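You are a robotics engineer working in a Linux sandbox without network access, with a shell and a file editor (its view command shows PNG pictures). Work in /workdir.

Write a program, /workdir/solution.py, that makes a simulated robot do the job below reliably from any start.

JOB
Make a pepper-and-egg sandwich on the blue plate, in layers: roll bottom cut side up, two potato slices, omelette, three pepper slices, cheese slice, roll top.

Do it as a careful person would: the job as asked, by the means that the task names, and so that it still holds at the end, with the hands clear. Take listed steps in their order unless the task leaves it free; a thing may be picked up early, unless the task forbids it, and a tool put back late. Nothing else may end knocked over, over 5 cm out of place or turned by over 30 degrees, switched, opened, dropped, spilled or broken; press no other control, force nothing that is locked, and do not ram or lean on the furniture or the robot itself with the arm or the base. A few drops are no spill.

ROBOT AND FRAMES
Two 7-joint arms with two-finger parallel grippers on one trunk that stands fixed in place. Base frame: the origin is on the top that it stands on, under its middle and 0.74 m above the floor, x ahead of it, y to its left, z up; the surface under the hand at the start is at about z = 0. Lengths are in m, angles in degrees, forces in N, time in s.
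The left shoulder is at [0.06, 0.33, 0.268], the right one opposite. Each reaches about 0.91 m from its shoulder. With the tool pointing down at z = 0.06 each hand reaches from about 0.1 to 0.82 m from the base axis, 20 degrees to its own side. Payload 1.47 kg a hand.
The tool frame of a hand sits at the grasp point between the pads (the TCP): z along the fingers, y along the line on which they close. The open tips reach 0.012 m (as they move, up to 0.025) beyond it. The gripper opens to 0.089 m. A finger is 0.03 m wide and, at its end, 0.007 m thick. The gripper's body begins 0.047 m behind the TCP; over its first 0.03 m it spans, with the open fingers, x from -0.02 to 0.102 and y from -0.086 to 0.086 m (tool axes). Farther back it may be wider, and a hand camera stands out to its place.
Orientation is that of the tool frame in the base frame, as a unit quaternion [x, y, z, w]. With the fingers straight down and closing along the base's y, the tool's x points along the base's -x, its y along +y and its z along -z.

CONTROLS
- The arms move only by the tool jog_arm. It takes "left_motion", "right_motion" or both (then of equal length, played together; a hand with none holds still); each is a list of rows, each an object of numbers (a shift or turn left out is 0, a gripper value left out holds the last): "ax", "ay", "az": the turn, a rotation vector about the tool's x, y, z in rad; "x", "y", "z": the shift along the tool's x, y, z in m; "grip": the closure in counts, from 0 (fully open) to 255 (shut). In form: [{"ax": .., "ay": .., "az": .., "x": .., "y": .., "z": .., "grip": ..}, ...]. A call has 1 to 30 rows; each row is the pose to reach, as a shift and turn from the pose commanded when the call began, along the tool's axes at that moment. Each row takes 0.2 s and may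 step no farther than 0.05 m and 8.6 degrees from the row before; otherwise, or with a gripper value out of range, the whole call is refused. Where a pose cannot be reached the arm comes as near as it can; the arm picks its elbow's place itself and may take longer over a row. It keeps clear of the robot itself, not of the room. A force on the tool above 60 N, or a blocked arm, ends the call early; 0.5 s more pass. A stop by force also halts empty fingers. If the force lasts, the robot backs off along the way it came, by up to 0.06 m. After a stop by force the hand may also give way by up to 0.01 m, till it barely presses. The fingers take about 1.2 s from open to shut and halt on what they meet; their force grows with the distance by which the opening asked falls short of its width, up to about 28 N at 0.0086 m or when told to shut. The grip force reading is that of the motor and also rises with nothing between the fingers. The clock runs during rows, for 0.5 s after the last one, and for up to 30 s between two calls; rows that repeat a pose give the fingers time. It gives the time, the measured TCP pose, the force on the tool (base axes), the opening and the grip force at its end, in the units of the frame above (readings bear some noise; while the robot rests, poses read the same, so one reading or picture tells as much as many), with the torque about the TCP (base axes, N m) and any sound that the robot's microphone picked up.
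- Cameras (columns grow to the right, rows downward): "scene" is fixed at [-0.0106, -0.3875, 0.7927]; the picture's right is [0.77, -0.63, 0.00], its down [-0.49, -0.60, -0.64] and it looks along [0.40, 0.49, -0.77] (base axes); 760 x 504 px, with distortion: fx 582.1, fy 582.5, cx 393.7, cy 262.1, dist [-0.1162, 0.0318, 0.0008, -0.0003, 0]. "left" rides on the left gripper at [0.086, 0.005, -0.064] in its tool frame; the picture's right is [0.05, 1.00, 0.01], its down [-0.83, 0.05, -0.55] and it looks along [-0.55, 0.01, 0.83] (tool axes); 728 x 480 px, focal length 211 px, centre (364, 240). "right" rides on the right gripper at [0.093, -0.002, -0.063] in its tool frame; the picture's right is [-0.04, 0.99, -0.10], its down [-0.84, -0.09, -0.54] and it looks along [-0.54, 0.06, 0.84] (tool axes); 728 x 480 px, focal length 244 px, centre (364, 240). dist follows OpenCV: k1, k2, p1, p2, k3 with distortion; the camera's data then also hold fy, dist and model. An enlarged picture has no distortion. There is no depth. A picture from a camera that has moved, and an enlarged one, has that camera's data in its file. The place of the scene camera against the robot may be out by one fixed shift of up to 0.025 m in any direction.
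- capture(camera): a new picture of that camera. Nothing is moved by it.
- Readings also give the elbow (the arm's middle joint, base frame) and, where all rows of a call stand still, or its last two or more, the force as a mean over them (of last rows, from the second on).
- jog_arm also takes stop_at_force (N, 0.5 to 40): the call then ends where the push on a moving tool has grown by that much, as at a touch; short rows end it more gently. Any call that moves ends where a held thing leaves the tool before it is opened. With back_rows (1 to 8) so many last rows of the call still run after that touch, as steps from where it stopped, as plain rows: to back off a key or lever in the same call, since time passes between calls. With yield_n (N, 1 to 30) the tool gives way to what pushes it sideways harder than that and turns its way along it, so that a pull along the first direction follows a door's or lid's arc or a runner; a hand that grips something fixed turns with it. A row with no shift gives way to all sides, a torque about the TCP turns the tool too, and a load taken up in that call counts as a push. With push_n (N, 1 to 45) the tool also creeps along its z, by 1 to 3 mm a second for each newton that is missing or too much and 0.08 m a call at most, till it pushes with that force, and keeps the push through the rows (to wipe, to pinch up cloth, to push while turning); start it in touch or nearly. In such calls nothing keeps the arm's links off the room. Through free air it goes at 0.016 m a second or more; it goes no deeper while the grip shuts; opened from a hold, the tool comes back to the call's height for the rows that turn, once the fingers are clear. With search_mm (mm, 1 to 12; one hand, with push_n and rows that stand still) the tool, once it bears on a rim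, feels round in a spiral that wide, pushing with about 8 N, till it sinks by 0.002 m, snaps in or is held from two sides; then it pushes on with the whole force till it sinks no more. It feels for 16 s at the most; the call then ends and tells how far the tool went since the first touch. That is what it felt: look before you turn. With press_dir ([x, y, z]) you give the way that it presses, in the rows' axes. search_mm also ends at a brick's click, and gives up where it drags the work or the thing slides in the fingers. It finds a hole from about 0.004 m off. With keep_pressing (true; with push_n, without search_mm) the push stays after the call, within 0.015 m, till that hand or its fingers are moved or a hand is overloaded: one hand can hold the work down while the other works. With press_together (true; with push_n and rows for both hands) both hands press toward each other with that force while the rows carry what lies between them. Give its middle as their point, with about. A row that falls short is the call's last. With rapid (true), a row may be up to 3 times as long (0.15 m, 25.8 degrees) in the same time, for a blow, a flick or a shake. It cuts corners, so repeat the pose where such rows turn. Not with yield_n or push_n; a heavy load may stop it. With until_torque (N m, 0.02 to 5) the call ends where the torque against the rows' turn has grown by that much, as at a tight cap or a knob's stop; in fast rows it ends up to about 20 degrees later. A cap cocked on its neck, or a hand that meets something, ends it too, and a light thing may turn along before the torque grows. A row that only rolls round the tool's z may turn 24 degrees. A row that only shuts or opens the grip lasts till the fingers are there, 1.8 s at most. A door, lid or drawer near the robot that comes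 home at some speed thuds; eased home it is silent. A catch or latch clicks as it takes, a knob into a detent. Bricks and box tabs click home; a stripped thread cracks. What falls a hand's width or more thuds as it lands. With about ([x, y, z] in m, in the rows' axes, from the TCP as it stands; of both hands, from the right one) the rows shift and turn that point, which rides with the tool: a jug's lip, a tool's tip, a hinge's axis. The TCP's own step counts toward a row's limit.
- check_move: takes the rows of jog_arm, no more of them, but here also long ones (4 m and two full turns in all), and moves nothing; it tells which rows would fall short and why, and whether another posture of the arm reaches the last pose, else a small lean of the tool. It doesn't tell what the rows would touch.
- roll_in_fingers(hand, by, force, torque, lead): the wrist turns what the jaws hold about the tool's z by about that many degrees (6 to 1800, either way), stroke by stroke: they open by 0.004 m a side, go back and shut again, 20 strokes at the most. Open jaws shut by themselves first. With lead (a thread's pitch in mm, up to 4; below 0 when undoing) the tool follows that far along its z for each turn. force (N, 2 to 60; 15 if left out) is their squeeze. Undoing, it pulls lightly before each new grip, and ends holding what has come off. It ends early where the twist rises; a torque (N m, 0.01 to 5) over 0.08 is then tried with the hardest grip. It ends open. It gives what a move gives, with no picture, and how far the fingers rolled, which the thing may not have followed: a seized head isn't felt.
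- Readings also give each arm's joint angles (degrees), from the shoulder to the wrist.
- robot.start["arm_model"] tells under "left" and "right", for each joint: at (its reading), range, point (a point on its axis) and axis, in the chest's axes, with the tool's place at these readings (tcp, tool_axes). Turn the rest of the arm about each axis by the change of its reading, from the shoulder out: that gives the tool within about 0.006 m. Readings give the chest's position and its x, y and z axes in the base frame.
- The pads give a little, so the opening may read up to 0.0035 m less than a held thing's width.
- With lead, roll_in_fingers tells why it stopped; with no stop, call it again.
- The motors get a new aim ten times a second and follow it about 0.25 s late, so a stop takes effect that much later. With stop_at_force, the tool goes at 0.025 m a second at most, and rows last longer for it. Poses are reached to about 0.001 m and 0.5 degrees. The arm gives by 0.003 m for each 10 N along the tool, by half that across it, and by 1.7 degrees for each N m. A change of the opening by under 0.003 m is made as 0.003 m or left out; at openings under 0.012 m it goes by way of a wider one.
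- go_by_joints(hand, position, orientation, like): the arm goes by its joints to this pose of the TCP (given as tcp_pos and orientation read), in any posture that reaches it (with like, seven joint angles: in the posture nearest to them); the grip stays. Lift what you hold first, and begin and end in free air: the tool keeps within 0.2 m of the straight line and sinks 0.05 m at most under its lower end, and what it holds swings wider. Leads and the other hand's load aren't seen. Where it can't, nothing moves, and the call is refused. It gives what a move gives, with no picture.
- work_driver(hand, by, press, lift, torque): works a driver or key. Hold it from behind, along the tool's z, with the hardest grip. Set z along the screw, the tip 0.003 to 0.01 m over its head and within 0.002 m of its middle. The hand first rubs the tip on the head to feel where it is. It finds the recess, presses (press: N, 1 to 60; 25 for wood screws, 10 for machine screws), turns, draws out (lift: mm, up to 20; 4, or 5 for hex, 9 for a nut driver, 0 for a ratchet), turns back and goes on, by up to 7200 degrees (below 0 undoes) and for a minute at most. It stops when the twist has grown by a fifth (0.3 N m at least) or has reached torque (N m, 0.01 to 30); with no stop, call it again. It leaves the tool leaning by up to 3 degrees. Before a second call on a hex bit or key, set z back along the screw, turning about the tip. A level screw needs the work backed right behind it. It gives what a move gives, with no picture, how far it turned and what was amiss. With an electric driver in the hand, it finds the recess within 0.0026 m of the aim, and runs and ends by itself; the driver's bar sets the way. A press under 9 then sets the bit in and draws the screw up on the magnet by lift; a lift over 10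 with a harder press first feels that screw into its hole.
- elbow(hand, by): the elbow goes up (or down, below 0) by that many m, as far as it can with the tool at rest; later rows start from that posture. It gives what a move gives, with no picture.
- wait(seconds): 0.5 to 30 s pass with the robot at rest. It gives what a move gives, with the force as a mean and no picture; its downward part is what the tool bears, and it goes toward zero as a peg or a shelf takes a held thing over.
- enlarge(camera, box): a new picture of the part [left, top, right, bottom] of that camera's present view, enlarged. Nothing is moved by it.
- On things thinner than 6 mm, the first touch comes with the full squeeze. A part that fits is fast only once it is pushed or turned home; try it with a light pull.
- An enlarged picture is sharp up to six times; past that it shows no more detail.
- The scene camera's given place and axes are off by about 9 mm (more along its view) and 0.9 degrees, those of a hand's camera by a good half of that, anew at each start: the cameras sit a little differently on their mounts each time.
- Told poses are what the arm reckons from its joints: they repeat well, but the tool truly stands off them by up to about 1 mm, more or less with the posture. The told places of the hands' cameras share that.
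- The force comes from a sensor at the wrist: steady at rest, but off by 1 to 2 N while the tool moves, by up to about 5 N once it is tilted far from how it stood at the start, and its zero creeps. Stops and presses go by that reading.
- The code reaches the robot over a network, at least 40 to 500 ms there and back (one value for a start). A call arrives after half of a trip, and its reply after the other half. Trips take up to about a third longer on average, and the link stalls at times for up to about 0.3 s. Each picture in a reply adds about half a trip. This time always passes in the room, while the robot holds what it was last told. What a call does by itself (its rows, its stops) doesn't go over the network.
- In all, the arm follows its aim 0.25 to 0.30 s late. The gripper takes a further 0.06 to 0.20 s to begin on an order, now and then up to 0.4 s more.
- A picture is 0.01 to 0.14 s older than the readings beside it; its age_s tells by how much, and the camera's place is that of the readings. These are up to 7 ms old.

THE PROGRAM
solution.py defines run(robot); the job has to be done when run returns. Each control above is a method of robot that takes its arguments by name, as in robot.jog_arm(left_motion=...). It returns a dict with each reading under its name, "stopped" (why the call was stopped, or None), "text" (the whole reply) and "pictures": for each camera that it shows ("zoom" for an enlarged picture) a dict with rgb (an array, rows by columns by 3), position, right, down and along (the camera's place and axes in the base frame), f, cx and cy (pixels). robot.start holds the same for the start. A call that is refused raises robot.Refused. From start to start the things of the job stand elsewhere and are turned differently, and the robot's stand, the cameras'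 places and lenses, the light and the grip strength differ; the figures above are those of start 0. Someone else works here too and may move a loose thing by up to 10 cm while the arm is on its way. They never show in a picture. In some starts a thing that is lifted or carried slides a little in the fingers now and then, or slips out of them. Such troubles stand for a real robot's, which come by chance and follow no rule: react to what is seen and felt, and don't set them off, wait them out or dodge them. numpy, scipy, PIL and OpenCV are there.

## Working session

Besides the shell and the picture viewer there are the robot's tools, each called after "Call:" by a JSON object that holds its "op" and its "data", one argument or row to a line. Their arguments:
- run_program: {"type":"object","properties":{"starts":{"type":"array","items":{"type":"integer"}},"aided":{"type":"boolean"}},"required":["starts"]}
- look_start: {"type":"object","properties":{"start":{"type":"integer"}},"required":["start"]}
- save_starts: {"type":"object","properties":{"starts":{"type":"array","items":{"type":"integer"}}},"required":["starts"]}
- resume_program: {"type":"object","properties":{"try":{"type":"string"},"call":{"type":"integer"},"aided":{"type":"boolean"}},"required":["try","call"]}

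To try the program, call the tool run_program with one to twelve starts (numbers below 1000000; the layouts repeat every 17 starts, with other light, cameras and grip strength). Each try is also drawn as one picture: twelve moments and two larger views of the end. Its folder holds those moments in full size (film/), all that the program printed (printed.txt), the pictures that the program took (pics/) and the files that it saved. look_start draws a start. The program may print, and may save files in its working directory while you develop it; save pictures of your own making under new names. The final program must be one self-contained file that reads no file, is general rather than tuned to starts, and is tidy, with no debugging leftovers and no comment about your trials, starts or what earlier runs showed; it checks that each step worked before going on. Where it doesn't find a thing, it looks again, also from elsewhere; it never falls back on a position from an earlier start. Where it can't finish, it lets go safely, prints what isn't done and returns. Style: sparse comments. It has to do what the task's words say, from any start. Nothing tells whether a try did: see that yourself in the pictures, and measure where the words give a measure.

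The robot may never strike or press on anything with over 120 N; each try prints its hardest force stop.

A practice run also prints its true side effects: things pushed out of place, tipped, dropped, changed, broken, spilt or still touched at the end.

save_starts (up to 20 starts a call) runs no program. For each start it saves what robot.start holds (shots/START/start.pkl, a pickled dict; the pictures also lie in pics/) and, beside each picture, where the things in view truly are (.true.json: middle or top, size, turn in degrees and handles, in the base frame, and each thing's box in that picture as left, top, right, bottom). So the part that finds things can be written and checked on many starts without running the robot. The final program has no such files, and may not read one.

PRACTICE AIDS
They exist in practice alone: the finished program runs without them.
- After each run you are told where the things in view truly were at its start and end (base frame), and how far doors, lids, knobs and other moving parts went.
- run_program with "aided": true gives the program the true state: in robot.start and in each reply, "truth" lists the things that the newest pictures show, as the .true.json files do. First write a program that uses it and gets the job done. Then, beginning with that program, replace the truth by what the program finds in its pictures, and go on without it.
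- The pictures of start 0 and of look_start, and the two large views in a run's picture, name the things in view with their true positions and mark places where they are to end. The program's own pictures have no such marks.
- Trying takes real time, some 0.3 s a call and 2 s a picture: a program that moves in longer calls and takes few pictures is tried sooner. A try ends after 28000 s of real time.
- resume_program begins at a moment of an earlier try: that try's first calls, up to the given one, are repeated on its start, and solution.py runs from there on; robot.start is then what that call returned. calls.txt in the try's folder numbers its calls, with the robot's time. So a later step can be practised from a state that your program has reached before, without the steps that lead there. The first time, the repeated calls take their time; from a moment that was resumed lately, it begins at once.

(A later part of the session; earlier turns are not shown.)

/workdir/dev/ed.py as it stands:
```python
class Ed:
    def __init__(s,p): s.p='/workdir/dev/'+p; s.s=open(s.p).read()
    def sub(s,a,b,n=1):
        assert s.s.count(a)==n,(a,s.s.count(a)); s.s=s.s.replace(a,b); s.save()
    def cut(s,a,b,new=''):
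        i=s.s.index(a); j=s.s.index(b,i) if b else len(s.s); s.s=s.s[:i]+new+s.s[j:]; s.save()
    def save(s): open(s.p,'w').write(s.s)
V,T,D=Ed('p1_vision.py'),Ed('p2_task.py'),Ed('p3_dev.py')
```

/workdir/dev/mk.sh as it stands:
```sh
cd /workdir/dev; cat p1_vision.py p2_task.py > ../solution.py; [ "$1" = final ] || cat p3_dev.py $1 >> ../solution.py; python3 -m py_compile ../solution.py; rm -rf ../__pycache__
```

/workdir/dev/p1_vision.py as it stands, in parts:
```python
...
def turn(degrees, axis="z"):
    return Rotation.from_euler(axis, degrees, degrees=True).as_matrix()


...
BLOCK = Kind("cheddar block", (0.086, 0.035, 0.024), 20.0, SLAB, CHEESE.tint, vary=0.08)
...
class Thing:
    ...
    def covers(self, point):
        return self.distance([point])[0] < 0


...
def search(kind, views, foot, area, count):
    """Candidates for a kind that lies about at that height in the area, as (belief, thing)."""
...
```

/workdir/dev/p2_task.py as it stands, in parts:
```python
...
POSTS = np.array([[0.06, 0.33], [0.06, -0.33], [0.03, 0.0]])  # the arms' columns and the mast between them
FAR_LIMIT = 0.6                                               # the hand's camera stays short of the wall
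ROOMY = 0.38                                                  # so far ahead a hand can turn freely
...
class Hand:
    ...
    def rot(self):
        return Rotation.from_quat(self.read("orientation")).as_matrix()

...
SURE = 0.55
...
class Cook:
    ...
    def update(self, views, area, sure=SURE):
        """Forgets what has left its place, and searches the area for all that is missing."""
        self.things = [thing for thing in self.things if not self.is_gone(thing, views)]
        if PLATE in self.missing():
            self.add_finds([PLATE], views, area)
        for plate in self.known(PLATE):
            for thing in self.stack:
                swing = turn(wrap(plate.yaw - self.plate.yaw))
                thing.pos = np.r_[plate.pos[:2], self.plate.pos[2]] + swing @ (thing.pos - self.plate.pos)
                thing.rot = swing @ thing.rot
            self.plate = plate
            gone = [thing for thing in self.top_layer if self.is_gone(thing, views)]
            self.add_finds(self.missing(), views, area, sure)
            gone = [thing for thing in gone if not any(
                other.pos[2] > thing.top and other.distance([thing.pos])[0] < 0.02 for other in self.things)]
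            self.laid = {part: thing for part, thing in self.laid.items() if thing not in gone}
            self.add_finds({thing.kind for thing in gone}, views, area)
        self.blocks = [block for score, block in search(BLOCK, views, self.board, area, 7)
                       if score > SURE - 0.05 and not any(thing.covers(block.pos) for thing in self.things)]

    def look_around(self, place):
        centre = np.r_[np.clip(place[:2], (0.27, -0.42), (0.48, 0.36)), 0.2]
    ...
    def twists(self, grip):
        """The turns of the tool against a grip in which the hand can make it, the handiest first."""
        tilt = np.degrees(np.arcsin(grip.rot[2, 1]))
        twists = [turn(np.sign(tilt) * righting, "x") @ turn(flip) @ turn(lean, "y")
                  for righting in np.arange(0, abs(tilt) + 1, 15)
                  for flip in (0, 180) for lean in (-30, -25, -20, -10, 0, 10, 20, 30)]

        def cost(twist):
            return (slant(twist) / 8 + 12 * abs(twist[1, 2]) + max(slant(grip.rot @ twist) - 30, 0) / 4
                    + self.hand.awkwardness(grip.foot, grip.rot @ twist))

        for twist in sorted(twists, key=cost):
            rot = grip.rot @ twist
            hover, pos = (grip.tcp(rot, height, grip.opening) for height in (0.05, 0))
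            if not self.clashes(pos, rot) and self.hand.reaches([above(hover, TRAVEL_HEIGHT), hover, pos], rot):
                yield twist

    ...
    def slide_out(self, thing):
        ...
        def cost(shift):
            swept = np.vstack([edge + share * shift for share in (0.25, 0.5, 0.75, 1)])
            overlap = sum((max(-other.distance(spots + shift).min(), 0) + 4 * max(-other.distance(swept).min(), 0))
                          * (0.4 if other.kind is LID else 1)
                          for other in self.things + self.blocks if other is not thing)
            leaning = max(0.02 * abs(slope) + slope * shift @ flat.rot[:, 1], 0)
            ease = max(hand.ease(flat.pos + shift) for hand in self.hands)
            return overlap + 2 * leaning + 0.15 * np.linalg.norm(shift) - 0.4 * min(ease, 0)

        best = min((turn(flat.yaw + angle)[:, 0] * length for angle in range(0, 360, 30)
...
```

```bash
cd /workdir; for s in 714009; do echo == $s; cat runs/097_start$s/printed.txt; grep -v -e '^    b0' -e '^    b1' -e '^    b-' -e settled -e close runs/097_start$s/notes.txt | cut -c1-190; grep 'cheese' runs/097_start$s/notes.txt | grep '^    b' | cut -c1-170; done
```

```text
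== 714009
1 tilt 35 z 17 in 1 in 26 in 28 in 28 OK block 29 mm -1 deg tilt 0
2 tilt 31 z 16 in 0 in 0 fingers 0 OK block 0 mm 0 deg tilt 0
3 tilt 0 z 3 in 0 fingers 0 OK block 0 mm 0 deg tilt 0
update [0, 1, 2, 3, 4, 5, 6, 7]
TEST 0
GRIP left (0, 0) merit 12.0 gaps 14.0 lean -0
  #8 confirm b0.89 v1.0 d[1.2 -0.2 0.0] cheese slice [300.4 225.5 37.8] y6 t0 s[126.8 50.4] ERR [0.4 0.5 -0.2] y0 t0
  feel True left [0.2 -0.7 6.4] t98.1 [300.7 224.8 65.0] w15.5/16.0 g0.3 Fz1.0
  feel False left [-0.9 0.4 0.5] t103.1 [299.6 225.9 58.2] w65.1/64.5 g0.0 Fz0.4
  #9 confirm b0.89 v1.0 d[0.3 0.1 0.3] cheese slice [300.7 225.6 37.5] y6 t0 s[127.9 50.6] ERR [-0.3 0.6 -0.5] y0 t0
  pinch 47.2 True t106.0 [299.7 225.8 58.4] w50.0/47.2 g6.2 Fz0.6 left [ 33 -21 -11 170  -8  31  35]
  carry [0.2 -0.3 0.2] t110.2 [300.1 225.5 110.2] w50.0/47.2 g5.7 Fz-0.1
  carry [-0.2 0.6 -0.2] t111.5 [302.4 254.7 109.8] w50.0/47.2 g6.1 Fz-0.1
  carry [-0.1 -0.8 0.0] t113.3 [302.5 253.3 63.7] w50.0/47.2 g5.8 Fz0.1
update [11, 12, 13]
    BLOCK cheddar block [299.8 231.3 21.6] y8 t0 s[79.4 31.6] ERR [-0.2 0.3 -0.4] y1 t0
TEST 1
GRIP right (0, 0) merit 12.0 gaps 14.0 lean -19
  #14 confirm b0.79 v1.0 d[0.6 -2.4 0.6] cheese slice [304.6 264.0 26.7] y7 t33 s[127.3 49.7] ERR [0.6 -1.0 0.7] y0 t-2
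  feel True left [-1.4 6.0 8.0] t171.7 [307.7 277.2 58.4] w15.9/16.0 g0.1 Fz-0.1
  PUSH 19 [1.8 27.8 4.2] None t176.3 [304.1 302.0 41.8] w15.9/16.0 g0.1 Fz1.4
update [15, 16, 17]
    BLOCK cheddar block [308.3 308.3 5.6] y5 t15 s[91.1 36.5] ERR [8.3 78.3 -16.4] y-2 t15
PRINT the cheese slice was hemmed in
GRIP right (0, 0) merit -19.3 gaps 9.5 lean 19
  #18 confirm b0.90 v1.0 d[-0.9 0.4 0.2] cheese slice [304.3 265.1 24.8] y7 t33 s[126.5 50.3] ERR [0.3 0.1 -1.2] y0 t-1
  feel True left [-1.2 5.8 9.4] t216.3 [307.9 276.0 59.1] w15.5/16.0 g0.1 Fz-1.0
  PUSH 19 [-6.7 20.0 18.7] None t220.9 [311.8 253.4 59.1] w15.5/16.0 g0.1 Fz3.4
update [19, 20, 21]
    BLOCK cheddar block [305.4 203.6 22.3] y8 t0 s[77.8 30.7] ERR [1.4 -1.4 0.3] y1 t0
PRINT the cheese slice was hemmed in
GRIP left (0, 0) merit 12.0 gaps 14.0 lean -0
  #22 confirm b0.87 v1.0 d[-0.9 1.0 0.2] cheese slice [307.9 241.5 24.3] y7 t33 s[126.5 50.5] ERR [0.9 0.5 -0.7] y0 t-0
  feel True left [-0.1 5.5 9.3] t282.2 [307.0 252.2 54.0] w15.5/16.0 g0.1 Fz0.1
  PUSH 19 [-12.4 24.7 6.5] None t286.8 [315.7 275.9 39.2] w15.5/16.0 g0.1 Fz0.1
update [23, 24, 25]
    BLOCK cheddar block [305.3 203.3 21.2] y8 t0 s[79.2 31.4] ERR [0.3 0.3 -0.8] y1 t0
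PRINT the cheese slice was hemmed in
GRIP left (0, 0) merit -31.7 gaps 9.5 lean -0
  #26 confirm b0.85 v1.0 d[-0.2 -0.3 0.2] cheese slice [308.2 245.2 11.3] y7 t0 s[128.0 50.9] ERR [0.2 0.2 -0.7] y0 t0
  feel True left [0.2 -0.1 7.5] t331.4 [308.1 247.3 39.6] w16.3/16.0 g0.1 Fz0.8
  PUSH 17 [-12.6 21.6 0.1] None t335.7 [317.9 270.1 39.0] w16.3/16.0 g0.1 Fz3.6
update [27, 28, 29]
    BLOCK cheddar block [305.3 203.0 21.5] y7 t0 s[78.9 31.4] ERR [0.3 -0.0 -0.5] y0 t0
PRINT the cheese slice was hemmed in
GRIP left (0, 0) merit 12.0 gaps 13.2 lean -0
  #30 confirm b0.91 v1.0 d[-0.3 0.2 0.2] cheese slice [317.1 265.9 11.2] y7 t0 s[127.9 50.7] ERR [-0.9 0.9 -0.8] y-0 t0
  feel True left [0.6 -0.1 7.4] t371.1 [317.7 266.2 39.4] w15.9/16.0 g0.1 Fz1.0
  feel False left [-0.1 0.3 -0.2] t376.1 [317.0 266.6 31.9] w63.6/63.5 g0.2 Fz0.7
  #31 confirm b0.88 v1.0 d[0.2 -0.1 0.3] cheese slice [317.3 265.8 11.9] y7 t0 s[128.0 50.7] ERR [-0.7 0.8 -0.1] y0 t0
  pinch 47.3 True t379.0 [317.0 266.6 32.3] w50.0/47.3 g4.1 Fz0.9 left [-14 -14  33 170  20  24   7]
  carry [0.1 0.1 0.7] t383.7 [316.9 266.6 110.7] w50.0/47.3 g4.9 Fz0.1
  carry [0.1 -0.1 -0.2] t385.2 [293.4 225.0 109.8] w50.0/47.3 g4.6 Fz0.1
  carry [0.1 -0.2 -0.1] t387.2 [293.4 224.9 61.2] w50.0/47.3 g5.0 Fz0.4
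update [33, 34, 35]
    BLOCK cheddar block [305.2 204.4 21.1] y6 t0 s[79.3 34.4] ERR [0.2 2.4 -0.9] y0 t0
TEST 2
GRIP left (0, 0) merit 12.0 gaps 14.0 lean 0
  #36 confirm b0.90 v1.0 d[-0.3 -1.0 0.1] cheese slice [294.4 238.9 24.6] y7 t31 s[125.7 50.7] ERR [-0.6 -0.1 -0.4] y1 t0
  feel True left [-0.5 6.6 11.9] t432.1 [294.3 243.8 57.9] w15.9/16.0 g0.0 Fz1.0
  PUSH 19 [-12.3 -22.0 12.7] None t436.7 [280.9 263.8 39.0] w16.3/16.0 g0.5 Fz4.8
update [37, 38, 39]
    BLOCK cheddar block [305.4 202.1 21.2] y7 t0 s[79.2 31.6] ERR [0.4 0.1 -0.8] y1 t0
PRINT the cheese slice was hemmed in
GRIP left (0, 0) merit -32.2 gaps 9.5 lean -0
  #40 confirm b0.86 v1.0 d[-0.3 -0.1 0.2] cheese slice [292.8 245.2 10.8] y7 t0 s[128.3 50.9] ERR [-0.2 0.2 -1.2] y1 t0
  feel True left [1.2 -0.2 7.7] t478.6 [293.8 247.3 39.3] w15.9/16.0 g0.1 Fz1.1
  PUSH 17 [-12.5 -21.6 0.1] None t482.8 [278.6 267.3 39.5] w15.5/16.0 g0.1 Fz3.1
update [41, 42, 43]
    BLOCK cheddar block [305.4 202.3 21.5] y7 t0 s[79.1 31.4] ERR [0.4 0.3 -0.5] y1 t0
PRINT the cheese slice was hemmed in
GRIP left (0, 0) merit 12.0 gaps 14.0 lean -0
  #44 confirm b0.90 v1.0 d[-0.0 0.0 0.1] cheese slice [278.6 264.0 11.8] y7 t0 s[126.5 50.3] ERR [-0.4 -0.0 -0.2] y-0 t0
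  feel True left [0.8 0.1 6.9] t524.6 [279.4 264.1 39.5] w15.9/16.0 g0.0 Fz0.5
  feel False left [0.2 -0.1 -0.2] t530.0 [278.8 263.9 32.0] w64.8/64.0 g0.1 Fz0.6
  #45 confirm b0.87 v1.0 d[-0.8 0.1 0.3] cheese slice [277.8 264.0 12.0] y7 t0 s[127.0 50.5] ERR [-1.2 0.0 -0.0] y0 t0
  pinch 47.0 True t533.0 [278.8 264.0 32.2] w49.6/47.0 g6.7 Fz1.4 left [ -1 -23  25 177  22  26   9]
  STOP stopped in row 7 (left hand): the held thing left the tool; the commanded p t536.9 [278.6 264.2 93.7] w46.6/47.0 g0.1 Fz0.4
update [46, 47, 48]
    BLOCK cheddar block [305.6 201.9 21.8] y7 t0 s[78.8 31.1] ERR [0.6 -0.1 -0.2] y1 t0
PRINT the cheese slice slipped out of the fingers
GRIP left (0, 0) merit 9.5 gaps 14.0 lean -0
  #49 confirm b0.91 v1.0 d[-0.7 0.1 0.1] cheese slice [276.8 264.3 11.3] y7 t0 s[126.8 50.5] ERR [-1.2 0.3 -0.7] y1 t0
  feel True left [-0.1 -0.1 7.6] t583.2 [276.7 264.2 39.7] w16.3/16.0 g0.0 Fz0.8
  feel False left [-0.3 -0.3 -0.4] t588.5 [276.5 264.0 32.0] w64.8/64.2 g0.1 Fz0.6
  #50 confirm b0.87 v1.0 d[-0.2 -0.4 0.1] cheese slice [276.7 263.9 12.1] y7 t0 s[127.0 50.4] ERR [-1.3 -0.1 0.1] y1 t0
  pinch 47.2 True t592.6 [276.8 263.7 32.5] w50.0/47.9 g4.3 Fz0.5 left [ -2 -23  27 177  24  26   9]
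  carry [-0.2 0.3 0.9] t597.5 [276.9 263.8 110.9] w50.0/47.9 g4.6 Fz0.0
  carry [0.2 0.1 -0.1] t607.3 [314.6 178.2 109.9] w50.0/47.9 g4.6 Fz0.2
  carry [-0.4 0.8 0.3] t609.1 [314.0 178.9 64.1] w50.0/47.9 g4.2 Fz0.4
update [52, 53, 54]
    BLOCK cheddar block [305.1 200.9 22.8] y7 t0 s[78.2 34.5] ERR [0.1 -1.1 0.8] y1 t0
TEST 3
GRIP left (0, 0) merit -33.0 gaps 9.5 lean -0
  #55 confirm b0.81 v1.0 d[-0.1 0.3 0.2] cheese slice [309.7 158.3 11.5] y9 t0 s[128.0 50.4] ERR [-0.3 0.3 -0.5] y0 t0
  feel True left [0.0 -0.3 6.9] t650.0 [310.0 155.8 39.2] w15.5/16.0 g0.1 Fz0.9
  PUSH 17 [-12.5 -21.7 0.1] None t654.3 [325.0 136.6 39.4] w15.5/16.0 g0.0 Fz0.6
update [56, 57, 58]
    BLOCK cheddar block [304.8 202.3 22.8] y6 t0 s[78.7 31.4] ERR [-0.2 0.3 0.8] y0 t0
PRINT the cheese slice was hemmed in
GRIP left (0, 0) merit 12.0 gaps 13.8 lean -0
  #59 confirm b0.90 v1.0 d[0.4 0.3 0.1] cheese slice [323.7 141.6 11.5] y10 t0 s[126.8 50.4] ERR [0.7 0.6 -0.5] y0 t0
  feel True left [-0.1 -0.6 7.1] t694.1 [323.6 140.9 39.3] w15.5/16.0 g0.1 Fz1.2
  feel False left [-0.1 0.3 -0.5] t699.4 [323.6 141.8 31.5] w64.0/63.9 g0.0 Fz0.6
  #60 confirm b0.90 v1.0 d[0.2 0.2 0.2] cheese slice [323.8 141.8 11.7] y10 t0 s[127.0 50.5] ERR [0.8 0.8 -0.3] y0 t0
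  pinch 47.1 True t703.5 [323.7 141.8 32.3] w50.0/47.9 g4.6 Fz0.5 left [  36   -2    0  159    0   23 -135]
  STOP stopped in row 9 (left hand): the held thing left the tool; the commanded p t707.8 [322.9 141.9 107.2] w47.7/47.9 g0.1 Fz0.5
update [61, 62, 63]
    BLOCK cheddar block [304.9 202.7 22.2] y7 t0 s[79.0 31.5] ERR [-0.1 0.7 0.2] y1 t0
PRINT the cheese slice slipped out of the fingers
GRIP left (0, 0) merit 9.5 gaps 13.6 lean -0
  #64 confirm b0.90 v1.0 d[0.3 0.3 0.1] cheese slice [324.5 141.2 12.0] y8 t0 s[126.5 50.2] ERR [0.5 0.2 -0.0] y-0 t0
  feel True left [0.4 -0.1 6.5] t752.1 [324.9 141.3 39.2] w15.9/16.0 g0.1 Fz1.1
  feel False left [0.3 -0.1 -0.6] t757.6 [324.8 141.3 31.3] w63.6/63.6 g0.1 Fz0.4
  #65 confirm b0.90 v1.0 d[0.6 0.1 0.3] cheese slice [325.1 141.4 11.7] y8 t0 s[127.0 50.5] ERR [1.1 0.4 -0.3] y-0 t0
  pinch 46.9 True t760.5 [325.0 141.2 32.1] w49.6/46.9 g6.0 Fz2.5 left [  36   -2    0  158    0   24 -136]
  carry [0.0 0.2 0.7] t765.1 [324.7 141.5 110.7] w49.6/46.9 g6.5 Fz-0.1
    b0.87  cheese slice [299.4 225.3 37.8] y6 t0 s[125.4 50.4] ERR [-0.6 0.3 -0.2] y0 t0
    b0.91  cheese slice [303.8 265.7 24.9] y7 t33 s[126.1 48.4] ERR [-0.2 0.7 -1.1] y0 t-2
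    b0.90  cheese slice [305.2 264.8 24.8] y7 t32 s[125.6 49.7] ERR [1.2 -0.2 -1.2] y0 t-2
    b0.90  cheese slice [308.9 240.7 24.8] y7 t33 s[125.4 50.0] ERR [1.9 -0.3 -0.2] y0 t-0
    b0.82  cheese slice [308.3 245.5 11.0] y7 t0 s[126.5 50.2] ERR [0.3 0.5 -1.0] y-0 t0
    b0.88  cheese slice [317.5 265.8 11.0] y7 t0 s[126.4 50.3] ERR [-0.5 0.8 -1.0] y-0 t0
    b0.92  cheese slice [294.6 239.7 24.0] y7 t31 s[125.7 50.2] ERR [-0.4 0.7 -1.0] y1 t0
    b0.86  cheese slice [293.1 245.4 10.6] y7 t0 s[126.9 50.3] ERR [0.1 0.4 -1.4] y1 t0
    b0.89  cheese slice [278.6 264.0 11.7] y7 t0 s[126.0 50.0] ERR [-0.4 -0.0 -0.3] y-0 t0
    b0.89  cheese slice [277.5 264.2 11.2] y7 t0 s[126.2 50.2] ERR [-0.5 0.2 -0.8] y1 t0
    b0.81  cheese slice [309.8 158.0 11.3] y9 t0 s[126.0 50.2] ERR [-0.2 0.0 -0.7] y0 t0
    b0.88  cheese slice [323.4 141.2 11.3] y10 t0 s[125.9 50.1] ERR [0.4 0.2 -0.7] y0 t0
    b0.89  cheese slice [324.2 140.9 11.8] y8 t0 s[125.8 50.0] ERR [0.2 -0.1 -0.2] y-0 t0
```

```bash
cd /workdir; for s in 714014 714011; do echo == $s; cat runs/097_start$s/printed.txt; grep -e cheese -e TEST -e PUSH -e GRIP -e BLOCK -e 'roll top' -e PRINT runs/097_start$s/notes.txt | grep -v confirm| cut -c1-150;  done
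```

```text
== 714014
1 tilt 29 z 14 in 1 in 1 in 1 in 1 N way 1 N way 1 fingers 1 0.021] 1 FAIL block 1 mm -1 deg tilt 0
    b0.90  cheese slice [229.3 206.0 29.6] y113 t0 s[124.7 50.2] ERR [0.3 -1.0 -0.4] y-0 t0
    b0.73  roll top [316.8 228.5 17.2] y99 t1 s[158.6 57.4] ERR [-0.2 -1.5 0.2] y1 t1
TEST 0
GRIP right (0, 0) merit 12.0 gaps 14.0 lean -0
    b0.66  roll top [316.7 229.2 17.2] y98 t2 s[159.3 57.5] ERR [-0.3 -0.8 0.2] y0 t2
    b0.87  cheese slice [183.3 205.5 18.9] y107 t26 s[125.4 47.7] ERR [0.3 -0.5 0.9] y-0 t-3
    BLOCK cheddar block [223.7 207.5 17.7] y106 t0 s[89.7 37.7] ERR [-0.3 -0.5 2.7] y-1 t0
TEST 1
GRIP right (0, 0) merit 12.0 gaps 14.0 lean -19
  PUSH 16 [11.4 20.8 -2.6] None t192.9 [160.0 192.3 38.3] w16.0/16.0 g0.1 Fz3.9
    b0.65  roll top [316.7 229.2 17.2] y98 t2 s[159.3 57.5] ERR [-0.3 -0.8 0.2] y0 t2
    b0.87  cheese slice [175.0 196.5 6.9] y107 t0 s[125.3 49.8] ERR [-0.0 -0.5 0.9] y-0 t0
    BLOCK cheddar block [225.5 208.0 15.4] y107 t0 s[91.3 36.4] ERR [0.5 -1.0 0.4] y1 t0
PRINT the cheese slice was hemmed in
GRIP left (0, 0) merit -3.9 gaps 9.5 lean -10
  PUSH 17 [12.4 21.6 -2.1] None t262.9 [153.3 182.6 36.1] w15.7/16.0 g0.1 Fz3.5
    b0.74  roll top [316.7 229.2 17.2] y98 t2 s[159.3 57.5] ERR [-0.3 -0.8 0.2] y0 t2
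    b0.93  cheese slice [156.9 178.3 5.7] y106 t13 s[125.0 48.3] ERR [-0.1 -0.7 0.7] y0 t-3
    BLOCK cheddar block [225.0 207.4 16.1] y106 t0 s[90.1 36.0] ERR [-0.0 -1.6 1.1] y0 t0
PRINT the cheese slice was hemmed in
GRIP left (0, 0) merit 12.0 gaps 14.0 lean -10
  PUSH 18 [12.5 23.5 3.4] None t311.0 [131.3 166.1 30.7] w16.0/16.0 g0.0 Fz3.3
    b0.73  roll top [316.7 229.2 17.2] y98 t2 s[159.3 57.5] ERR [-0.3 -0.8 0.2] y0 t2
    b0.93  cheese slice [140.0 160.5 2.4] y104 t9 s[124.9 48.8] ERR [0.0 -0.5 0.4] y0 t-2
    BLOCK cheddar block [225.1 207.2 16.5] y107 t0 s[89.6 35.7] ERR [0.1 -1.8 1.5] y1 t0
PRINT the cheese slice was hemmed in
GRIP left (0, 0) merit 12.0 gaps 14.0 lean -10
  PUSH 18 [12.6 22.6 1.5] None t356.6 [115.5 148.9 28.2] w15.7/16.0 g0.0 Fz0.0
    b0.72  roll top [316.7 229.2 17.2] y98 t2 s[159.3 57.5] ERR [-0.3 -0.8 0.2] y0 t2
    b0.91  cheese slice [123.7 144.8 -5.2] y104 t0 s[124.7 49.5] ERR [-0.3 -1.2 -0.2] y-0 t0
    BLOCK cheddar block [224.9 207.0 16.6] y107 t0 s[89.2 35.5] ERR [-0.1 -2.0 1.6] y1 t0
    BLOCK cheddar block [275.4 178.0 10.6] y106 t27 s[90.6 34.8] ERR [50.4 -31.0 -4.4] y0 t27
PRINT the cheese slice was hemmed in
GRIP left (0, 0) merit 12.0 gaps 14.0 lean -0
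    b0.71  roll top [316.7 229.2 17.2] y98 t2 s[159.3 57.5] ERR [-0.3 -0.8 0.2] y0 t2
    b0.91  cheese slice [123.8 144.7 -4.8] y104 t0 s[124.5 49.5] ERR [-0.2 -0.3 0.2] y-0 t0
    BLOCK cheddar block [225.0 207.0 16.9] y107 t0 s[89.0 35.3] ERR [-0.0 -2.0 1.9] y1 t0
PRINT the cheese slice has something in the fingers' way
GRIP left (0, 0) merit 9.5 gaps 14.0 lean -0
    b0.71  roll top [316.7 229.2 17.2] y98 t2 s[159.3 57.5] ERR [-0.3 -0.8 0.2] y0 t2
    b0.91  cheese slice [123.7 144.4 -5.0] y104 t0 s[124.6 49.5] ERR [-0.3 -0.6 -0.0] y-0 t0
    BLOCK cheddar block [224.9 206.9 17.1] y107 t0 s[89.1 35.4] ERR [-0.1 -2.1 2.1] y1 t0
    BLOCK cheddar block [275.7 177.2 10.1] y104 t23 s[88.9 37.6] ERR [50.7 -31.8 -4.9] y-2 t23
PRINT the cheese slice has something in the fingers' way
GRIP left (0, -0.009) merit 9.3 gaps 7.0 lean -0
    b0.72  roll top [316.7 229.2 17.2] y98 t2 s[159.3 57.5] ERR [-0.3 -0.8 0.2] y0 t2
    b0.91  cheese slice [124.1 143.6 -4.5] y104 t0 s[124.5 49.4] ERR [0.1 -0.4 0.5] y-0 t0
    BLOCK cheddar block [225.0 206.7 17.6] y107 t0 s[89.1 35.3] ERR [-0.0 -2.3 2.6] y1 t0
PRINT the cheese slice slipped out of the fingers
GRIP left (0, 0.009) merit 9.3 gaps 7.0 lean -0
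PRINT the left hand does not reach [0.103 0.129 0.021]
== 714011
1 tilt 14 z -3 -0.002] 0 -0.002] 0 -0.002] 0 -0.002] 0 -0.002] 0 -0.002] 0 -0.002] 0 -0.002] 0 FAIL block 0 mm 0 deg tilt 0
    b0.83  cheese slice [253.4 257.6 32.7] y86 t0 s[125.0 50.3] ERR [-0.6 0.6 0.7] y-0 t0
    b0.75  roll top [341.7 247.1 17.9] y90 t1 s[159.0 57.7] ERR [-1.3 0.1 0.9] y0 t1
TEST 0
GRIP right (0, 0) merit 12.0 gaps 14.0 lean -0
    b0.72  roll top [342.0 247.3 17.6] y90 t0 s[159.3 57.7] ERR [-1.0 0.3 0.6] y0 t0
    b0.91  cheese slice [171.5 238.5 0.0] y88 t14 s[125.7 50.0] ERR [-0.5 0.5 -1.0] y0 t-0
    BLOCK cheddar block [252.0 259.2 17.0] y94 t0 s[89.0 34.9] ERR [-1.0 0.2 0.0] y1 t0
TEST 1
PRINT no hand reaches [ 0.172  0.238 -0.002]
PRINT no hand reaches [ 0.172  0.238 -0.002]
PRINT no hand reaches [ 0.172  0.247 -0.002]
PRINT no hand reaches [ 0.172  0.229 -0.002]
PRINT no hand reaches [ 0.172  0.247 -0.002]
PRINT no hand reaches [ 0.172  0.229 -0.002]
PRINT no hand reaches [ 0.172  0.238 -0.002]
PRINT no hand reaches [ 0.172  0.247 -0.002]
```

```bash
cd /workdir/dev; python3 - <<'E'
from ed import *
T.sub('''        twists = [turn(np.sign(tilt) * righting, "x") @ turn(flip) @ turn(lean, "y")
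                  for righting in np.arange(0, abs(tilt) + 1, 15)
''','''        twists = [turn(righting, "x") @ turn(flip) @ turn(lean, "y")
                  for righting in np.linspace(0, tilt, round(abs(tilt) / 15) + 1)
''')
T.sub('''        self.blocks = [block for score, block in search(BLOCK, views, self.board, area, 7)
                       if score > SURE - 0.05 and not any(thing.covers(block.pos) for thing in self.things)]
''','''        self.blocks = [block for score, block in search(BLOCK, views, self.board, area, 7)
                       if score > SURE - 0.05 and block.tilt < 6
                       and not any(thing.covers(block.pos) for thing in self.things)] or self.blocks
''')
T.sub('''            leaning = max(0.02 * abs(slope) + slope * shift @ flat.rot[:, 1], 0)
            ease = max(hand.ease(flat.pos + shift) for hand in self.hands)
            return overlap + 2 * leaning + 0.15 * np.linalg.norm(shift) - 0.4 * min(ease, 0)
''','''            leaning = max(0.02 * abs(slope) + slope * shift @ flat.rot[:, 1], 0) * (abs(slope) > 0.3)
            goal = flat.pos + shift
            ease = min(max(hand.ease(goal) for hand in self.hands), 2 * (goal[0] - NEAR_LIMIT), 0)
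            return overlap + 2 * leaning + 0.15 * np.linalg.norm(shift) - 0.4 * ease
''')
T.sub('''FAR_LIMIT = 0.6 ''','''NEAR_LIMIT = 0.18                                             # nearer, the robot is in its own way
FAR_LIMIT = 0.6 ''')
E
cat x24.py; cd ..; bash dev/mk.sh x23.py
```

```text
# cheese set against the block
PARTS=((CHEESE,0),)
EV=[]
wrapm(Cook,'nudge',lambda s,r,*a:(note('  NUDGED'),EV.append('N')))
wrapm(Hand,'jog',lambda s,r,rows,**k:'push_n' in k and note('  PUSH',len(rows),mm([rows[-1][a] for a in 'xyz']),s.reply['stopped'],state(s)))
wrapm(Cook,'update',lambda s,r,*a:[note('    BLOCK',err(b)) for b in s.blocks])
_cl=Cook.clashes
def true(name):
    for e in LOG[::-1]:
        for u in e['truth']:
            if u['name']==name: return u
def _run(robot):
    rng=np.random.default_rng(int(abs(robot.start['left_tcp_pos'][0])*1e4))
    cook=Cook(robot); cook.first_survey(); b0=None; p=cook.find(CHEESE)[0].pos; cook.build(); cook.look_around(p)
    for n in range(4):
        held=None; EV.clear(); Cook.clashes=lambda s,p,r:_cl(s,p,r) or abs(r[2,1])>(.38,.38,.26,.38)[n]; note('TEST',n)
        for k in range(8):
            try:
                held=cook.pick(cook.find(LID)[0]); h=cook.hand
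                cook.carry(held,above(h.pos,0.11),None,0.015); h.look(); break
            except Setback as e:
                held=None; note('PRINT',e); EV.append(str(e).split()[-1]); cook.let_go()
                if b0: EV.append(str(round(1000*np.linalg.norm(np.subtract(true('cheddar block')['centre'],b0['centre'])))))
            except NotSeen: EV.append('NOTSEEN'); break
        b=true('cheddar block')
        if b0: _print(n,'tilt',c0['tilt'],'z',round((c0['centre'][2]-cook.board)*1000),' '.join(EV),'OK' if held else 'FAIL','block',round(1000*np.linalg.norm(np.subtract(b['centre'],b0['centre']))),'mm',round(wrap(b['yaw']-b0['yaw'])),'deg tilt',b['tilt'])
        if held is None or n==3 or b['tilt']>4: break
        R=turn(b['yaw']); side=rng.choice([-1,1])
        p=np.array(b['centre'])+R@[rng.uniform(-.02,.02),side*rng.uniform(.022,.034),0]; p[2]=b['foot_top_z'][1]+rng.uniform(.02,.035)
        pos,rot=cook.tool_pose(held,lying(LID,p,b['yaw']+rng.uniform(-15,15),held.size))
        try:
            cook.carry(held,above(pos,.11),rot,.03); cook.carry(held,pos,rot,.015)
        except Setback as e: _print('setup',e)
        h.set_opening(.066); cook.let_go(); cook.look_around(p)
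        b0,c0=true('cheddar block'),true('roll top')
        cook.tried.clear(); cook.deeper=0; cook.slides=0; cook.slipped=False
    raise SystemExit
```

Call:
{"op": "run_program", "data": {
  "starts": [714009,714011,714014,714016],
  "aided": true
}}

```text
start 714009: the program crashed; ended at 309 s after 168 calls; force stops 0; side effects: none; picture: runs/098_start714009/film.png
truly, at the start (base frame, m): roll bottom middle [0.574, 0.147, 0.013], turned -176.0 degrees; potato slice middle [0.363, -0.298, 0.019], turned -179.0 degrees; potato slice middle [0.44, -0.31, 0.019], turned -26.0 degrees; omelette middle [0.298, -0.248, 0.021], turned -98.0 degrees; roasted pepper slice middle [0.367, -0.201, 0.018], turned -54.0 degrees; roasted pepper slice middle [0.414, -0.192, 0.018], turned -79.0 degrees; roasted pepper slice middle [0.46, -0.199, 0.018], turned 125.0 degrees; cheese slice middle [0.3, 0.225, 0.038], turned -174.0 degrees; roll top middle [0.55, 0.281, 0.022], turned -11.0 degrees; blue oval plate middle [0.357, -0.006, 0.018], turned -105.0 degrees; black griddle middle [0.364, -0.255, 0.016], turned 84.0 degrees; cheddar block middle [0.3, 0.231, 0.022], turned -173.0 degrees; beech cutting board middle [0.376, -0.019, 0.004], turned -94.0 degrees
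truly, at the end (base frame, m): roll bottom middle [0.574, 0.147, 0.013], turned -176.0 degrees; potato slice middle [0.44, -0.31, 0.019], turned -26.0 degrees; omelette middle [0.298, -0.248, 0.021], turned -98.0 degrees; roasted pepper slice middle [0.367, -0.201, 0.018], turned -54.0 degrees; cheese slice middle [0.305, 0.266, 0.025], turned 7.0 degrees; roll top middle [0.55, 0.281, 0.022], turned -11.0 degrees; blue oval plate middle [0.357, -0.006, 0.018], turned -105.0 degrees; cheddar block middle [0.3, 0.228, 0.022], turned -173.0 degrees; beech cutting board middle [0.376, -0.019, 0.004], turned -94.0 degrees
 in rise
    self.feel(self.pos + [0.02 * np.sign(ROOMY - self.pos[0]), 0, 0], 4.0, 3 * MM)
    ~~~~~~~~~^^^^^^^^^^^^^^^^^^^^^^^^^^^^^^^^^^^^^^^^^^^^^^^^^^^^^^^^^^^^^^^^^^^^^
  File "solution.py", line 1299, in g
    r=f(self,*a,**k); after(self,r,*a,**k); return r
  File "solution.py", line 612, in feel
    if self.glide(pos, step=step, stop_at_force=force):
       ~~~~~~~~~~^^^^^^^^^^^^^^^^^^^^^^^^^^^^^^^^^^^^^
  File "solution.py", line 560, in glide
    raise OutOfReach(f"the {self.side} hand does not reach {pos.round(3)}")
<run_path>.OutOfReach: the right hand does not reach [0.327 0.302 0.097]

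During handling of the above exception, another exception occurred:

Traceback (most recent call last):
  File "solution.py", line 580, in rise
    self.move(above(self.pos, TRAVEL_HEIGHT - 0.01), step=0.025)
    ~~~~~~~~~^^^^^^^^^^^^^^^^^^^^^^^^^^^^^^^^^^^^^^^^^^^^^^^^^^^
  File "solution.py", line 564, in move
    if not self.glide(pos, rot, step):
           ~~~~~~~~~~^^^^^^^^^^^^^^^^
  File "solution.py", line 560, in glide
    raise OutOfReach(f"the {self.side} hand does not reach {pos.round(3)}")
<run_path>.OutOfReach: the right hand does not reach [0.317 0.3   0.14 ]

During handling of the above exception, another exception occurred:

Traceback (most recent call last):
  File "solution.py", line 1321, in run
    try: _run(robot)
         ~~~~^^^^^^^
  File "solution.py", line 1355, in _run
    held=None; note('PRINT',e); EV.append(str(e).split()[-1]); cook.let_go()
                                                               ~~~~~~~~~~~^^
  File "solution.py", line 890, in let_go
    hand.rise()
    ~~~~~~~~~^^
  File "solution.py", line 582, in rise
    self.feel(self.pos + [0.02 * np.sign(ROOMY - self.pos[0]), 0, 0], 4.0, 3 * MM)
    ~~~~~~~~~^^^^^^^^^^^^^^^^^^^^^^^^^^^^^^^^^^^^^^^^^^^^^^^^^^^^^^^^^^^^^^^^^^^^^
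  File "solution.py", line 1299, in g
    r=f(self,*a,**k); after(self,r,*a,**k); return r
  File "solution.py", line 612, in feel
    if self.glide(pos, step=step, stop_at_force=force):
       ~~~~~~~~~~^^^^^^^^^^^^^^^^^^^^^^^^^^^^^^^^^^^^^
  File "solution.py", line 560, in glide
    raise OutOfReach(f"the {self.side} hand does not reach {pos.round(3)}")
<run_path>.OutOfReach: the right hand does not reach [0.337 0.299 0.109]

start 714011: the program crashed; ended at 295 s after 166 calls; force stops 0; side effects: none; picture: runs/098_start714011/film.png
truly, at the start (base frame, m): roll bottom middle [0.514, 0.186, 0.008], turned -19.0 degrees; potato slice middle [0.312, -0.172, 0.013], turned 41.0 degrees; potato slice middle [0.231, -0.199, 0.013], turned -121.0 degrees; omelette middle [0.393, -0.241, 0.015], turned 96.0 degrees; roasted pepper slice middle [0.309, -0.312, 0.012], turned 49.0 degrees; roasted pepper slice middle [0.276, -0.278, 0.012], turned 83.0 degrees; roasted pepper slice middle [0.227, -0.278, 0.012], turned -55.0 degrees; cheese slice middle [0.254, 0.257, 0.032], turned 86.0 degrees; roll top middle [0.343, 0.247, 0.017], turned 90.0 degrees; blue oval plate middle [0.315, 0.039, 0.012], turned -79.0 degrees; beech cutting board middle [0.33, -0.004, -0.002], turned -92.0 degrees; black griddle middle [0.322, -0.245, 0.01], turned -93.0 degrees; cheddar block middle [0.253, 0.259, 0.017], turned 93.0 degrees
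truly, at the end (base frame, m): roll bottom middle [0.514, 0.186, 0.008], turned -19.0 degrees; potato slice middle [0.312, -0.172, 0.013], turned 41.0 degrees; potato slice middle [0.231, -0.199, 0.013], turned -121.0 degrees; omelette middle [0.393, -0.241, 0.015], turned 96.0 degrees; roasted pepper slice middle [0.309, -0.312, 0.012], turned 49.0 degrees; roasted pepper slice middle [0.276, -0.278, 0.012], turned 83.0 degrees; roasted pepper slice middle [0.227, -0.278, 0.012], turned -55.0 degrees; cheese slice middle [0.184, 0.198, 0.003], turned -92.0 degrees; roll top middle [0.343, 0.247, 0.017], turned 90.0 degrees; blue oval plate middle [0.315, 0.039, 0.012], turned -79.0 degrees; cheddar block middle [0.253, 0.259, 0.017], turned 93.0 degrees; beech cutting board middle [0.33, -0.004, -0.002], turned -92.0 degrees
 in rise
    self.feel(self.pos + [0.02 * np.sign(ROOMY - self.pos[0]), 0, 0], 4.0, 3 * MM)
    ~~~~~~~~~^^^^^^^^^^^^^^^^^^^^^^^^^^^^^^^^^^^^^^^^^^^^^^^^^^^^^^^^^^^^^^^^^^^^^
  File "solution.py", line 1299, in g
    r=f(self,*a,**k); after(self,r,*a,**k); return r
  File "solution.py", line 612, in feel
    if self.glide(pos, step=step, stop_at_force=force):
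       ~~~~~~~~~~^^^^^^^^^^^^^^^^^^^^^^^^^^^^^^^^^^^^^
  File "solution.py", line 560, in glide
    raise OutOfReach(f"the {self.side} hand does not reach {pos.round(3)}")
<run_path>.OutOfReach: the right hand does not reach [0.195 0.197 0.059]

During handling of the above exception, another exception occurred:

Traceback (most recent call last):
  File "solution.py", line 580, in rise
    self.move(above(self.pos, TRAVEL_HEIGHT - 0.01), step=0.025)
    ~~~~~~~~~^^^^^^^^^^^^^^^^^^^^^^^^^^^^^^^^^^^^^^^^^^^^^^^^^^^
  File "solution.py", line 564, in move
    if not self.glide(pos, rot, step):
           ~~~~~~~~~~^^^^^^^^^^^^^^^^
  File "solution.py", line 560, in glide
    raise OutOfReach(f"the {self.side} hand does not reach {pos.round(3)}")
<run_path>.OutOfReach: the right hand does not reach [0.175 0.198 0.14 ]

During handling of the above exception, another exception occurred:

Traceback (most recent call last):
  File "solution.py", line 1321, in run
    try: _run(robot)
         ~~~~^^^^^^^
  File "solution.py", line 1355, in _run
    held=None; note('PRINT',e); EV.append(str(e).split()[-1]); cook.let_go()
                                                               ~~~~~~~~~~~^^
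  File "solution.py", line 890, in let_go
    hand.rise()
    ~~~~~~~~~^^
  File "solution.py", line 582, in rise
    self.feel(self.pos + [0.02 * np.sign(ROOMY - self.pos[0]), 0, 0], 4.0, 3 * MM)
    ~~~~~~~~~^^^^^^^^^^^^^^^^^^^^^^^^^^^^^^^^^^^^^^^^^^^^^^^^^^^^^^^^^^^^^^^^^^^^^
  File "solution.py", line 1299, in g
    r=f(self,*a,**k); after(self,r,*a,**k); return r
  File "solution.py", line 612, in feel
    if self.glide(pos, step=step, stop_at_force=force):
       ~~~~~~~~~~^^^^^^^^^^^^^^^^^^^^^^^^^^^^^^^^^^^^^
  File "solution.py", line 560, in glide
    raise OutOfReach(f"the {self.side} hand does not reach {pos.round(3)}")
<run_path>.OutOfReach: the right hand does not reach [0.195 0.198 0.059]

start 714014: the program ran to its end; ended at 717 s after 386 calls; force stops 0; side effects: sub cheese is still touched; picture: runs/098_start714014/film.png
truly, at the start (base frame, m): roll bottom middle [0.436, 0.239, 0.012], turned -35.0 degrees; potato slice middle [0.343, -0.29, 0.013], turned -120.0 degrees; potato slice middle [0.41, -0.312, 0.013], turned -22.0 degrees; omelette middle [0.253, -0.256, 0.015], turned 89.0 degrees; roasted pepper slice middle [0.319, -0.198, 0.012], turned -82.0 degrees; roasted pepper slice middle [0.367, -0.191, 0.012], turned 112.0 degrees; roasted pepper slice middle [0.418, -0.155, 0.012], turned 105.0 degrees; cheese slice middle [0.229, 0.207, 0.03], turned 113.0 degrees; roll top middle [0.317, 0.23, 0.017], turned 98.0 degrees; blue oval plate middle [0.283, 0.022, 0.012], turned -102.0 degrees; black griddle middle [0.322, -0.243, 0.01], turned 97.0 degrees; cheddar block middle [0.224, 0.208, 0.015], turned 107.0 degrees; beech cutting board middle [0.312, -0.016, -0.002], turned -88.0 degrees
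truly, at the end (base frame, m): roll bottom middle [0.436, 0.239, 0.012], turned -35.0 degrees; potato slice middle [0.343, -0.29, 0.013], turned -120.0 degrees; potato slice middle [0.41, -0.312, 0.013], turned -22.0 degrees; omelette middle [0.253, -0.256, 0.015], turned 89.0 degrees; roasted pepper slice middle [0.319, -0.198, 0.012], turned -82.0 degrees; roasted pepper slice middle [0.367, -0.191, 0.012], turned 112.0 degrees; roasted pepper slice middle [0.418, -0.155, 0.012], turned 105.0 degrees; cheese slice middle [0.178, 0.164, 0.087], turned -76.0 degrees; roll top middle [0.335, 0.233, 0.017], turned 104.0 degrees; blue oval plate middle [0.283, 0.022, 0.012], turned -102.0 degrees; cheddar block middle [0.233, 0.211, 0.015], turned 107.0 degrees; beech cutting board middle [0.312, -0.016, -0.002], turned -88.0 degrees; napkin middle [0.135, -0.587, 0.009], its own corners [[0.182, -0.557, -0.007], [0.234, -0.629, -0.007], [0.136, -0.656, -0.007], [0.048, -0.467, -0.007]], 33% lying open; black griddle middle [0.322, -0.243, 0.01], turned 97.0 degrees
setup the cheese slice slipped out of the fingers
1 tilt 0 z 2 in 0 OK block 9 mm 1 deg tilt 0
2 tilt 28 z 17 in 5 in 5 in 5 OK block 5 mm -4 deg tilt 0
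3 tilt 0 z 2 in 0 OK block 5 mm 3 deg tilt 0

start 714016: the program ran to its end; ended at 592 s after 502 calls; force stops 0; side effects: none; picture: runs/098_start714016/film.png
truly, at the start (base frame, m): roll bottom middle [0.55, 0.145, 0.01], turned 51.0 degrees; potato slice middle [0.336, -0.313, 0.015], turned 149.0 degrees; potato slice middle [0.411, -0.296, 0.015], turned -28.0 degrees; omelette middle [0.264, -0.225, 0.016], turned -98.0 degrees; roasted pepper slice middle [0.349, -0.164, 0.013], turned 68.0 degrees; roasted pepper slice middle [0.382, -0.189, 0.013], turned 47.0 degrees; roasted pepper slice middle [0.438, -0.199, 0.013], turned -150.0 degrees; cheese slice middle [0.3, 0.245, 0.033], turned -104.0 degrees; roll top middle [0.4, 0.252, 0.019], turned -84.0 degrees; blue oval plate middle [0.341, 0.025, 0.014], turned -92.0 degrees; cheddar block middle [0.296, 0.247, 0.018], turned 84.0 degrees; beech cutting board middle [0.362, -0.008, 0.0], turned -96.0 degrees; black griddle middle [0.334, -0.233, 0.011], turned 84.0 degrees
truly, at the end (base frame, m): roll bottom middle [0.55, 0.145, 0.01], turned 51.0 degrees; potato slice middle [0.336, -0.313, 0.015], turned 149.0 degrees; omelette middle [0.264, -0.225, 0.016], turned -98.0 degrees; cheese slice middle [0.194, 0.319, -0.004], turned -98.0 degrees; roll top middle [0.406, 0.251, 0.019], turned -87.0 degrees; blue oval plate middle [0.341, 0.025, 0.014], turned -92.0 degrees; napkin middle [0.123, -0.566, 0.011], its own corners [[0.172, -0.539, -0.006], [0.219, -0.616, -0.006], [0.119, -0.635, -0.006], [0.045, -0.44, -0.006]], 33% lying open; cheddar block middle [0.282, 0.248, 0.018], turned 78.0 degrees; black griddle middle [0.334, -0.233, 0.011], turned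 84.0 degrees
1 tilt 34 z 16 in 3 in 3 N way 5 OK block 5 mm 2 deg tilt 0
2 tilt 0 z 3 in 0 way 8 OK block 10 mm -8 deg tilt 0
3 tilt 15 z -2 seen 0 -0.008] 0 -0.008] 0 -0.008] 0 -0.008] 0 -0.008] 0 -0.008] 0 -0.008] 0 FAIL block 0 mm 0 deg tilt 0
```

```bash
cd /workdir; for s in 714009 714011; do echo == $s; grep -v -e '^    b0' -e settled -e close runs/098_start$s/notes.txt | tail -12 | cut -c1-170; tail -12 runs/098_start$s/calls.txt | cut -c1-260; done; ls runs/098_start714009
```

```text
== 714009
  PUSH 19 [1.8 27.6 4.9] None t244.9 [305.7 300.7 43.2] w15.9/16.0 g0.2 Fz1.3
update [20, 21, 22]
    b-0.16 S omelette [357.9 -6.1 18.1] y76 t0 s[139.0 56.0] ERR [59.9 241.9 -2.9] y-6 t0
    BLOCK cheddar block [299.6 231.3 21.8] y8 t0 s[79.4 32.2] ERR [-0.4 1.3 -0.2] y1 t0
    BLOCK cheddar block [322.1 234.1 22.6] y8 t0 s[86.0 32.0] ERR [22.1 4.1 0.6] y1 t0
    BLOCK cheddar block [299.1 197.2 0.9] y6 t0 s[90.4 34.5] ERR [-0.9 -32.8 -21.1] y-1 t0
PRINT the cheese slice was hemmed in
GRIP right (0, 0) merit 12.0 gaps 14.0 lean 10
  #23 confirm b0.89 v1.0 d[-0.4 0.5 0.2] cheese slice [306.1 265.9 24.9] y7 t32 s[125.8 50.0] ERR [1.1 -0.1 -0.1] y0 t-1
  feel True left [-0.2 5.7 8.8] t287.3 [310.6 277.6 56.2] w15.9/16.0 g0.0 Fz0.0
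  PUSH 19 [-0.9 -27.5 5.2] None t291.9 [306.7 302.5 40.8] w15.9/16.0 g0.1 Fz0.3
PRINT the right hand does not reach [0.327 0.302 0.097]
157 296.3 s wait
158 297.4 s wait
159 298.4 s wait
160 299.6 s jog_arm
161 301.3 s jog_arm
162 302.5 s wait
163 303.6 s wait
164 304.6 s wait
165 305.7 s wait
166 306.8 s wait
167 307.9 s jog_arm
168 309.3 s jog_arm
== 714011
  PUSH 15 [20.2 -10.7 -0.3] None t213.7 [194.2 201.9 37.9] w15.5/16.0 g0.1 Fz0.8
update [15, 16, 17]
    b-0.29 S omelette [314.5 39.5 12.3] y101 t0 s[139.0 56.0] ERR [-78.5 280.5 -2.7] y5 t0
    BLOCK cheddar block [252.4 258.4 15.9] y94 t0 s[88.5 35.9] ERR [-0.6 -0.6 -1.1] y1 t0
    BLOCK cheddar block [245.9 338.7 -10.1] y-2 t0 s[96.8 33.4] ERR [-7.1 79.7 -27.1] y85 t0
PRINT the cheese slice was hemmed in
GRIP right (0, 0) merit 12.0 gaps 14.0 lean -30
  #18 confirm b0.83 v1.0 d[0.1 -0.3 0.2] cheese slice [182.4 201.4 2.3] y88 t17 s[125.5 49.5] ERR [-0.6 0.4 -0.7] y0 t-1
  feel True left [-1.9 -0.3 7.2] t275.9 [173.5 201.7 33.4] w15.5/16.0 g0.1 Fz0.5
  PUSH 25 [12.1 -5.1 -1.1] None t279.0 [173.6 196.9 32.5] w15.3/16.0 g0.0 Fz3.2
  STOP stopped in row 3 (left hand): the arm was blocked (arm near the other arm); t280.3 [175.2 197.9 52.5] w15.5/16.0 g0.1 Fz-0.2
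PRINT the right hand does not reach [0.195 0.197 0.059]
155 283.7 s wait
156 284.8 s wait
157 285.9 s wait
158 286.9 s jog_arm
159 288.0 s jog_arm
160 289.1 s wait
161 290.2 s wait
162 291.3 s wait
163 292.4 s wait
164 293.5 s wait
165 294.3 s jog_arm
166 295.3 s jog_arm
calls.txt
film
film.png
log.pkl
notes.txt
pics
printed.txt
solution.py
```

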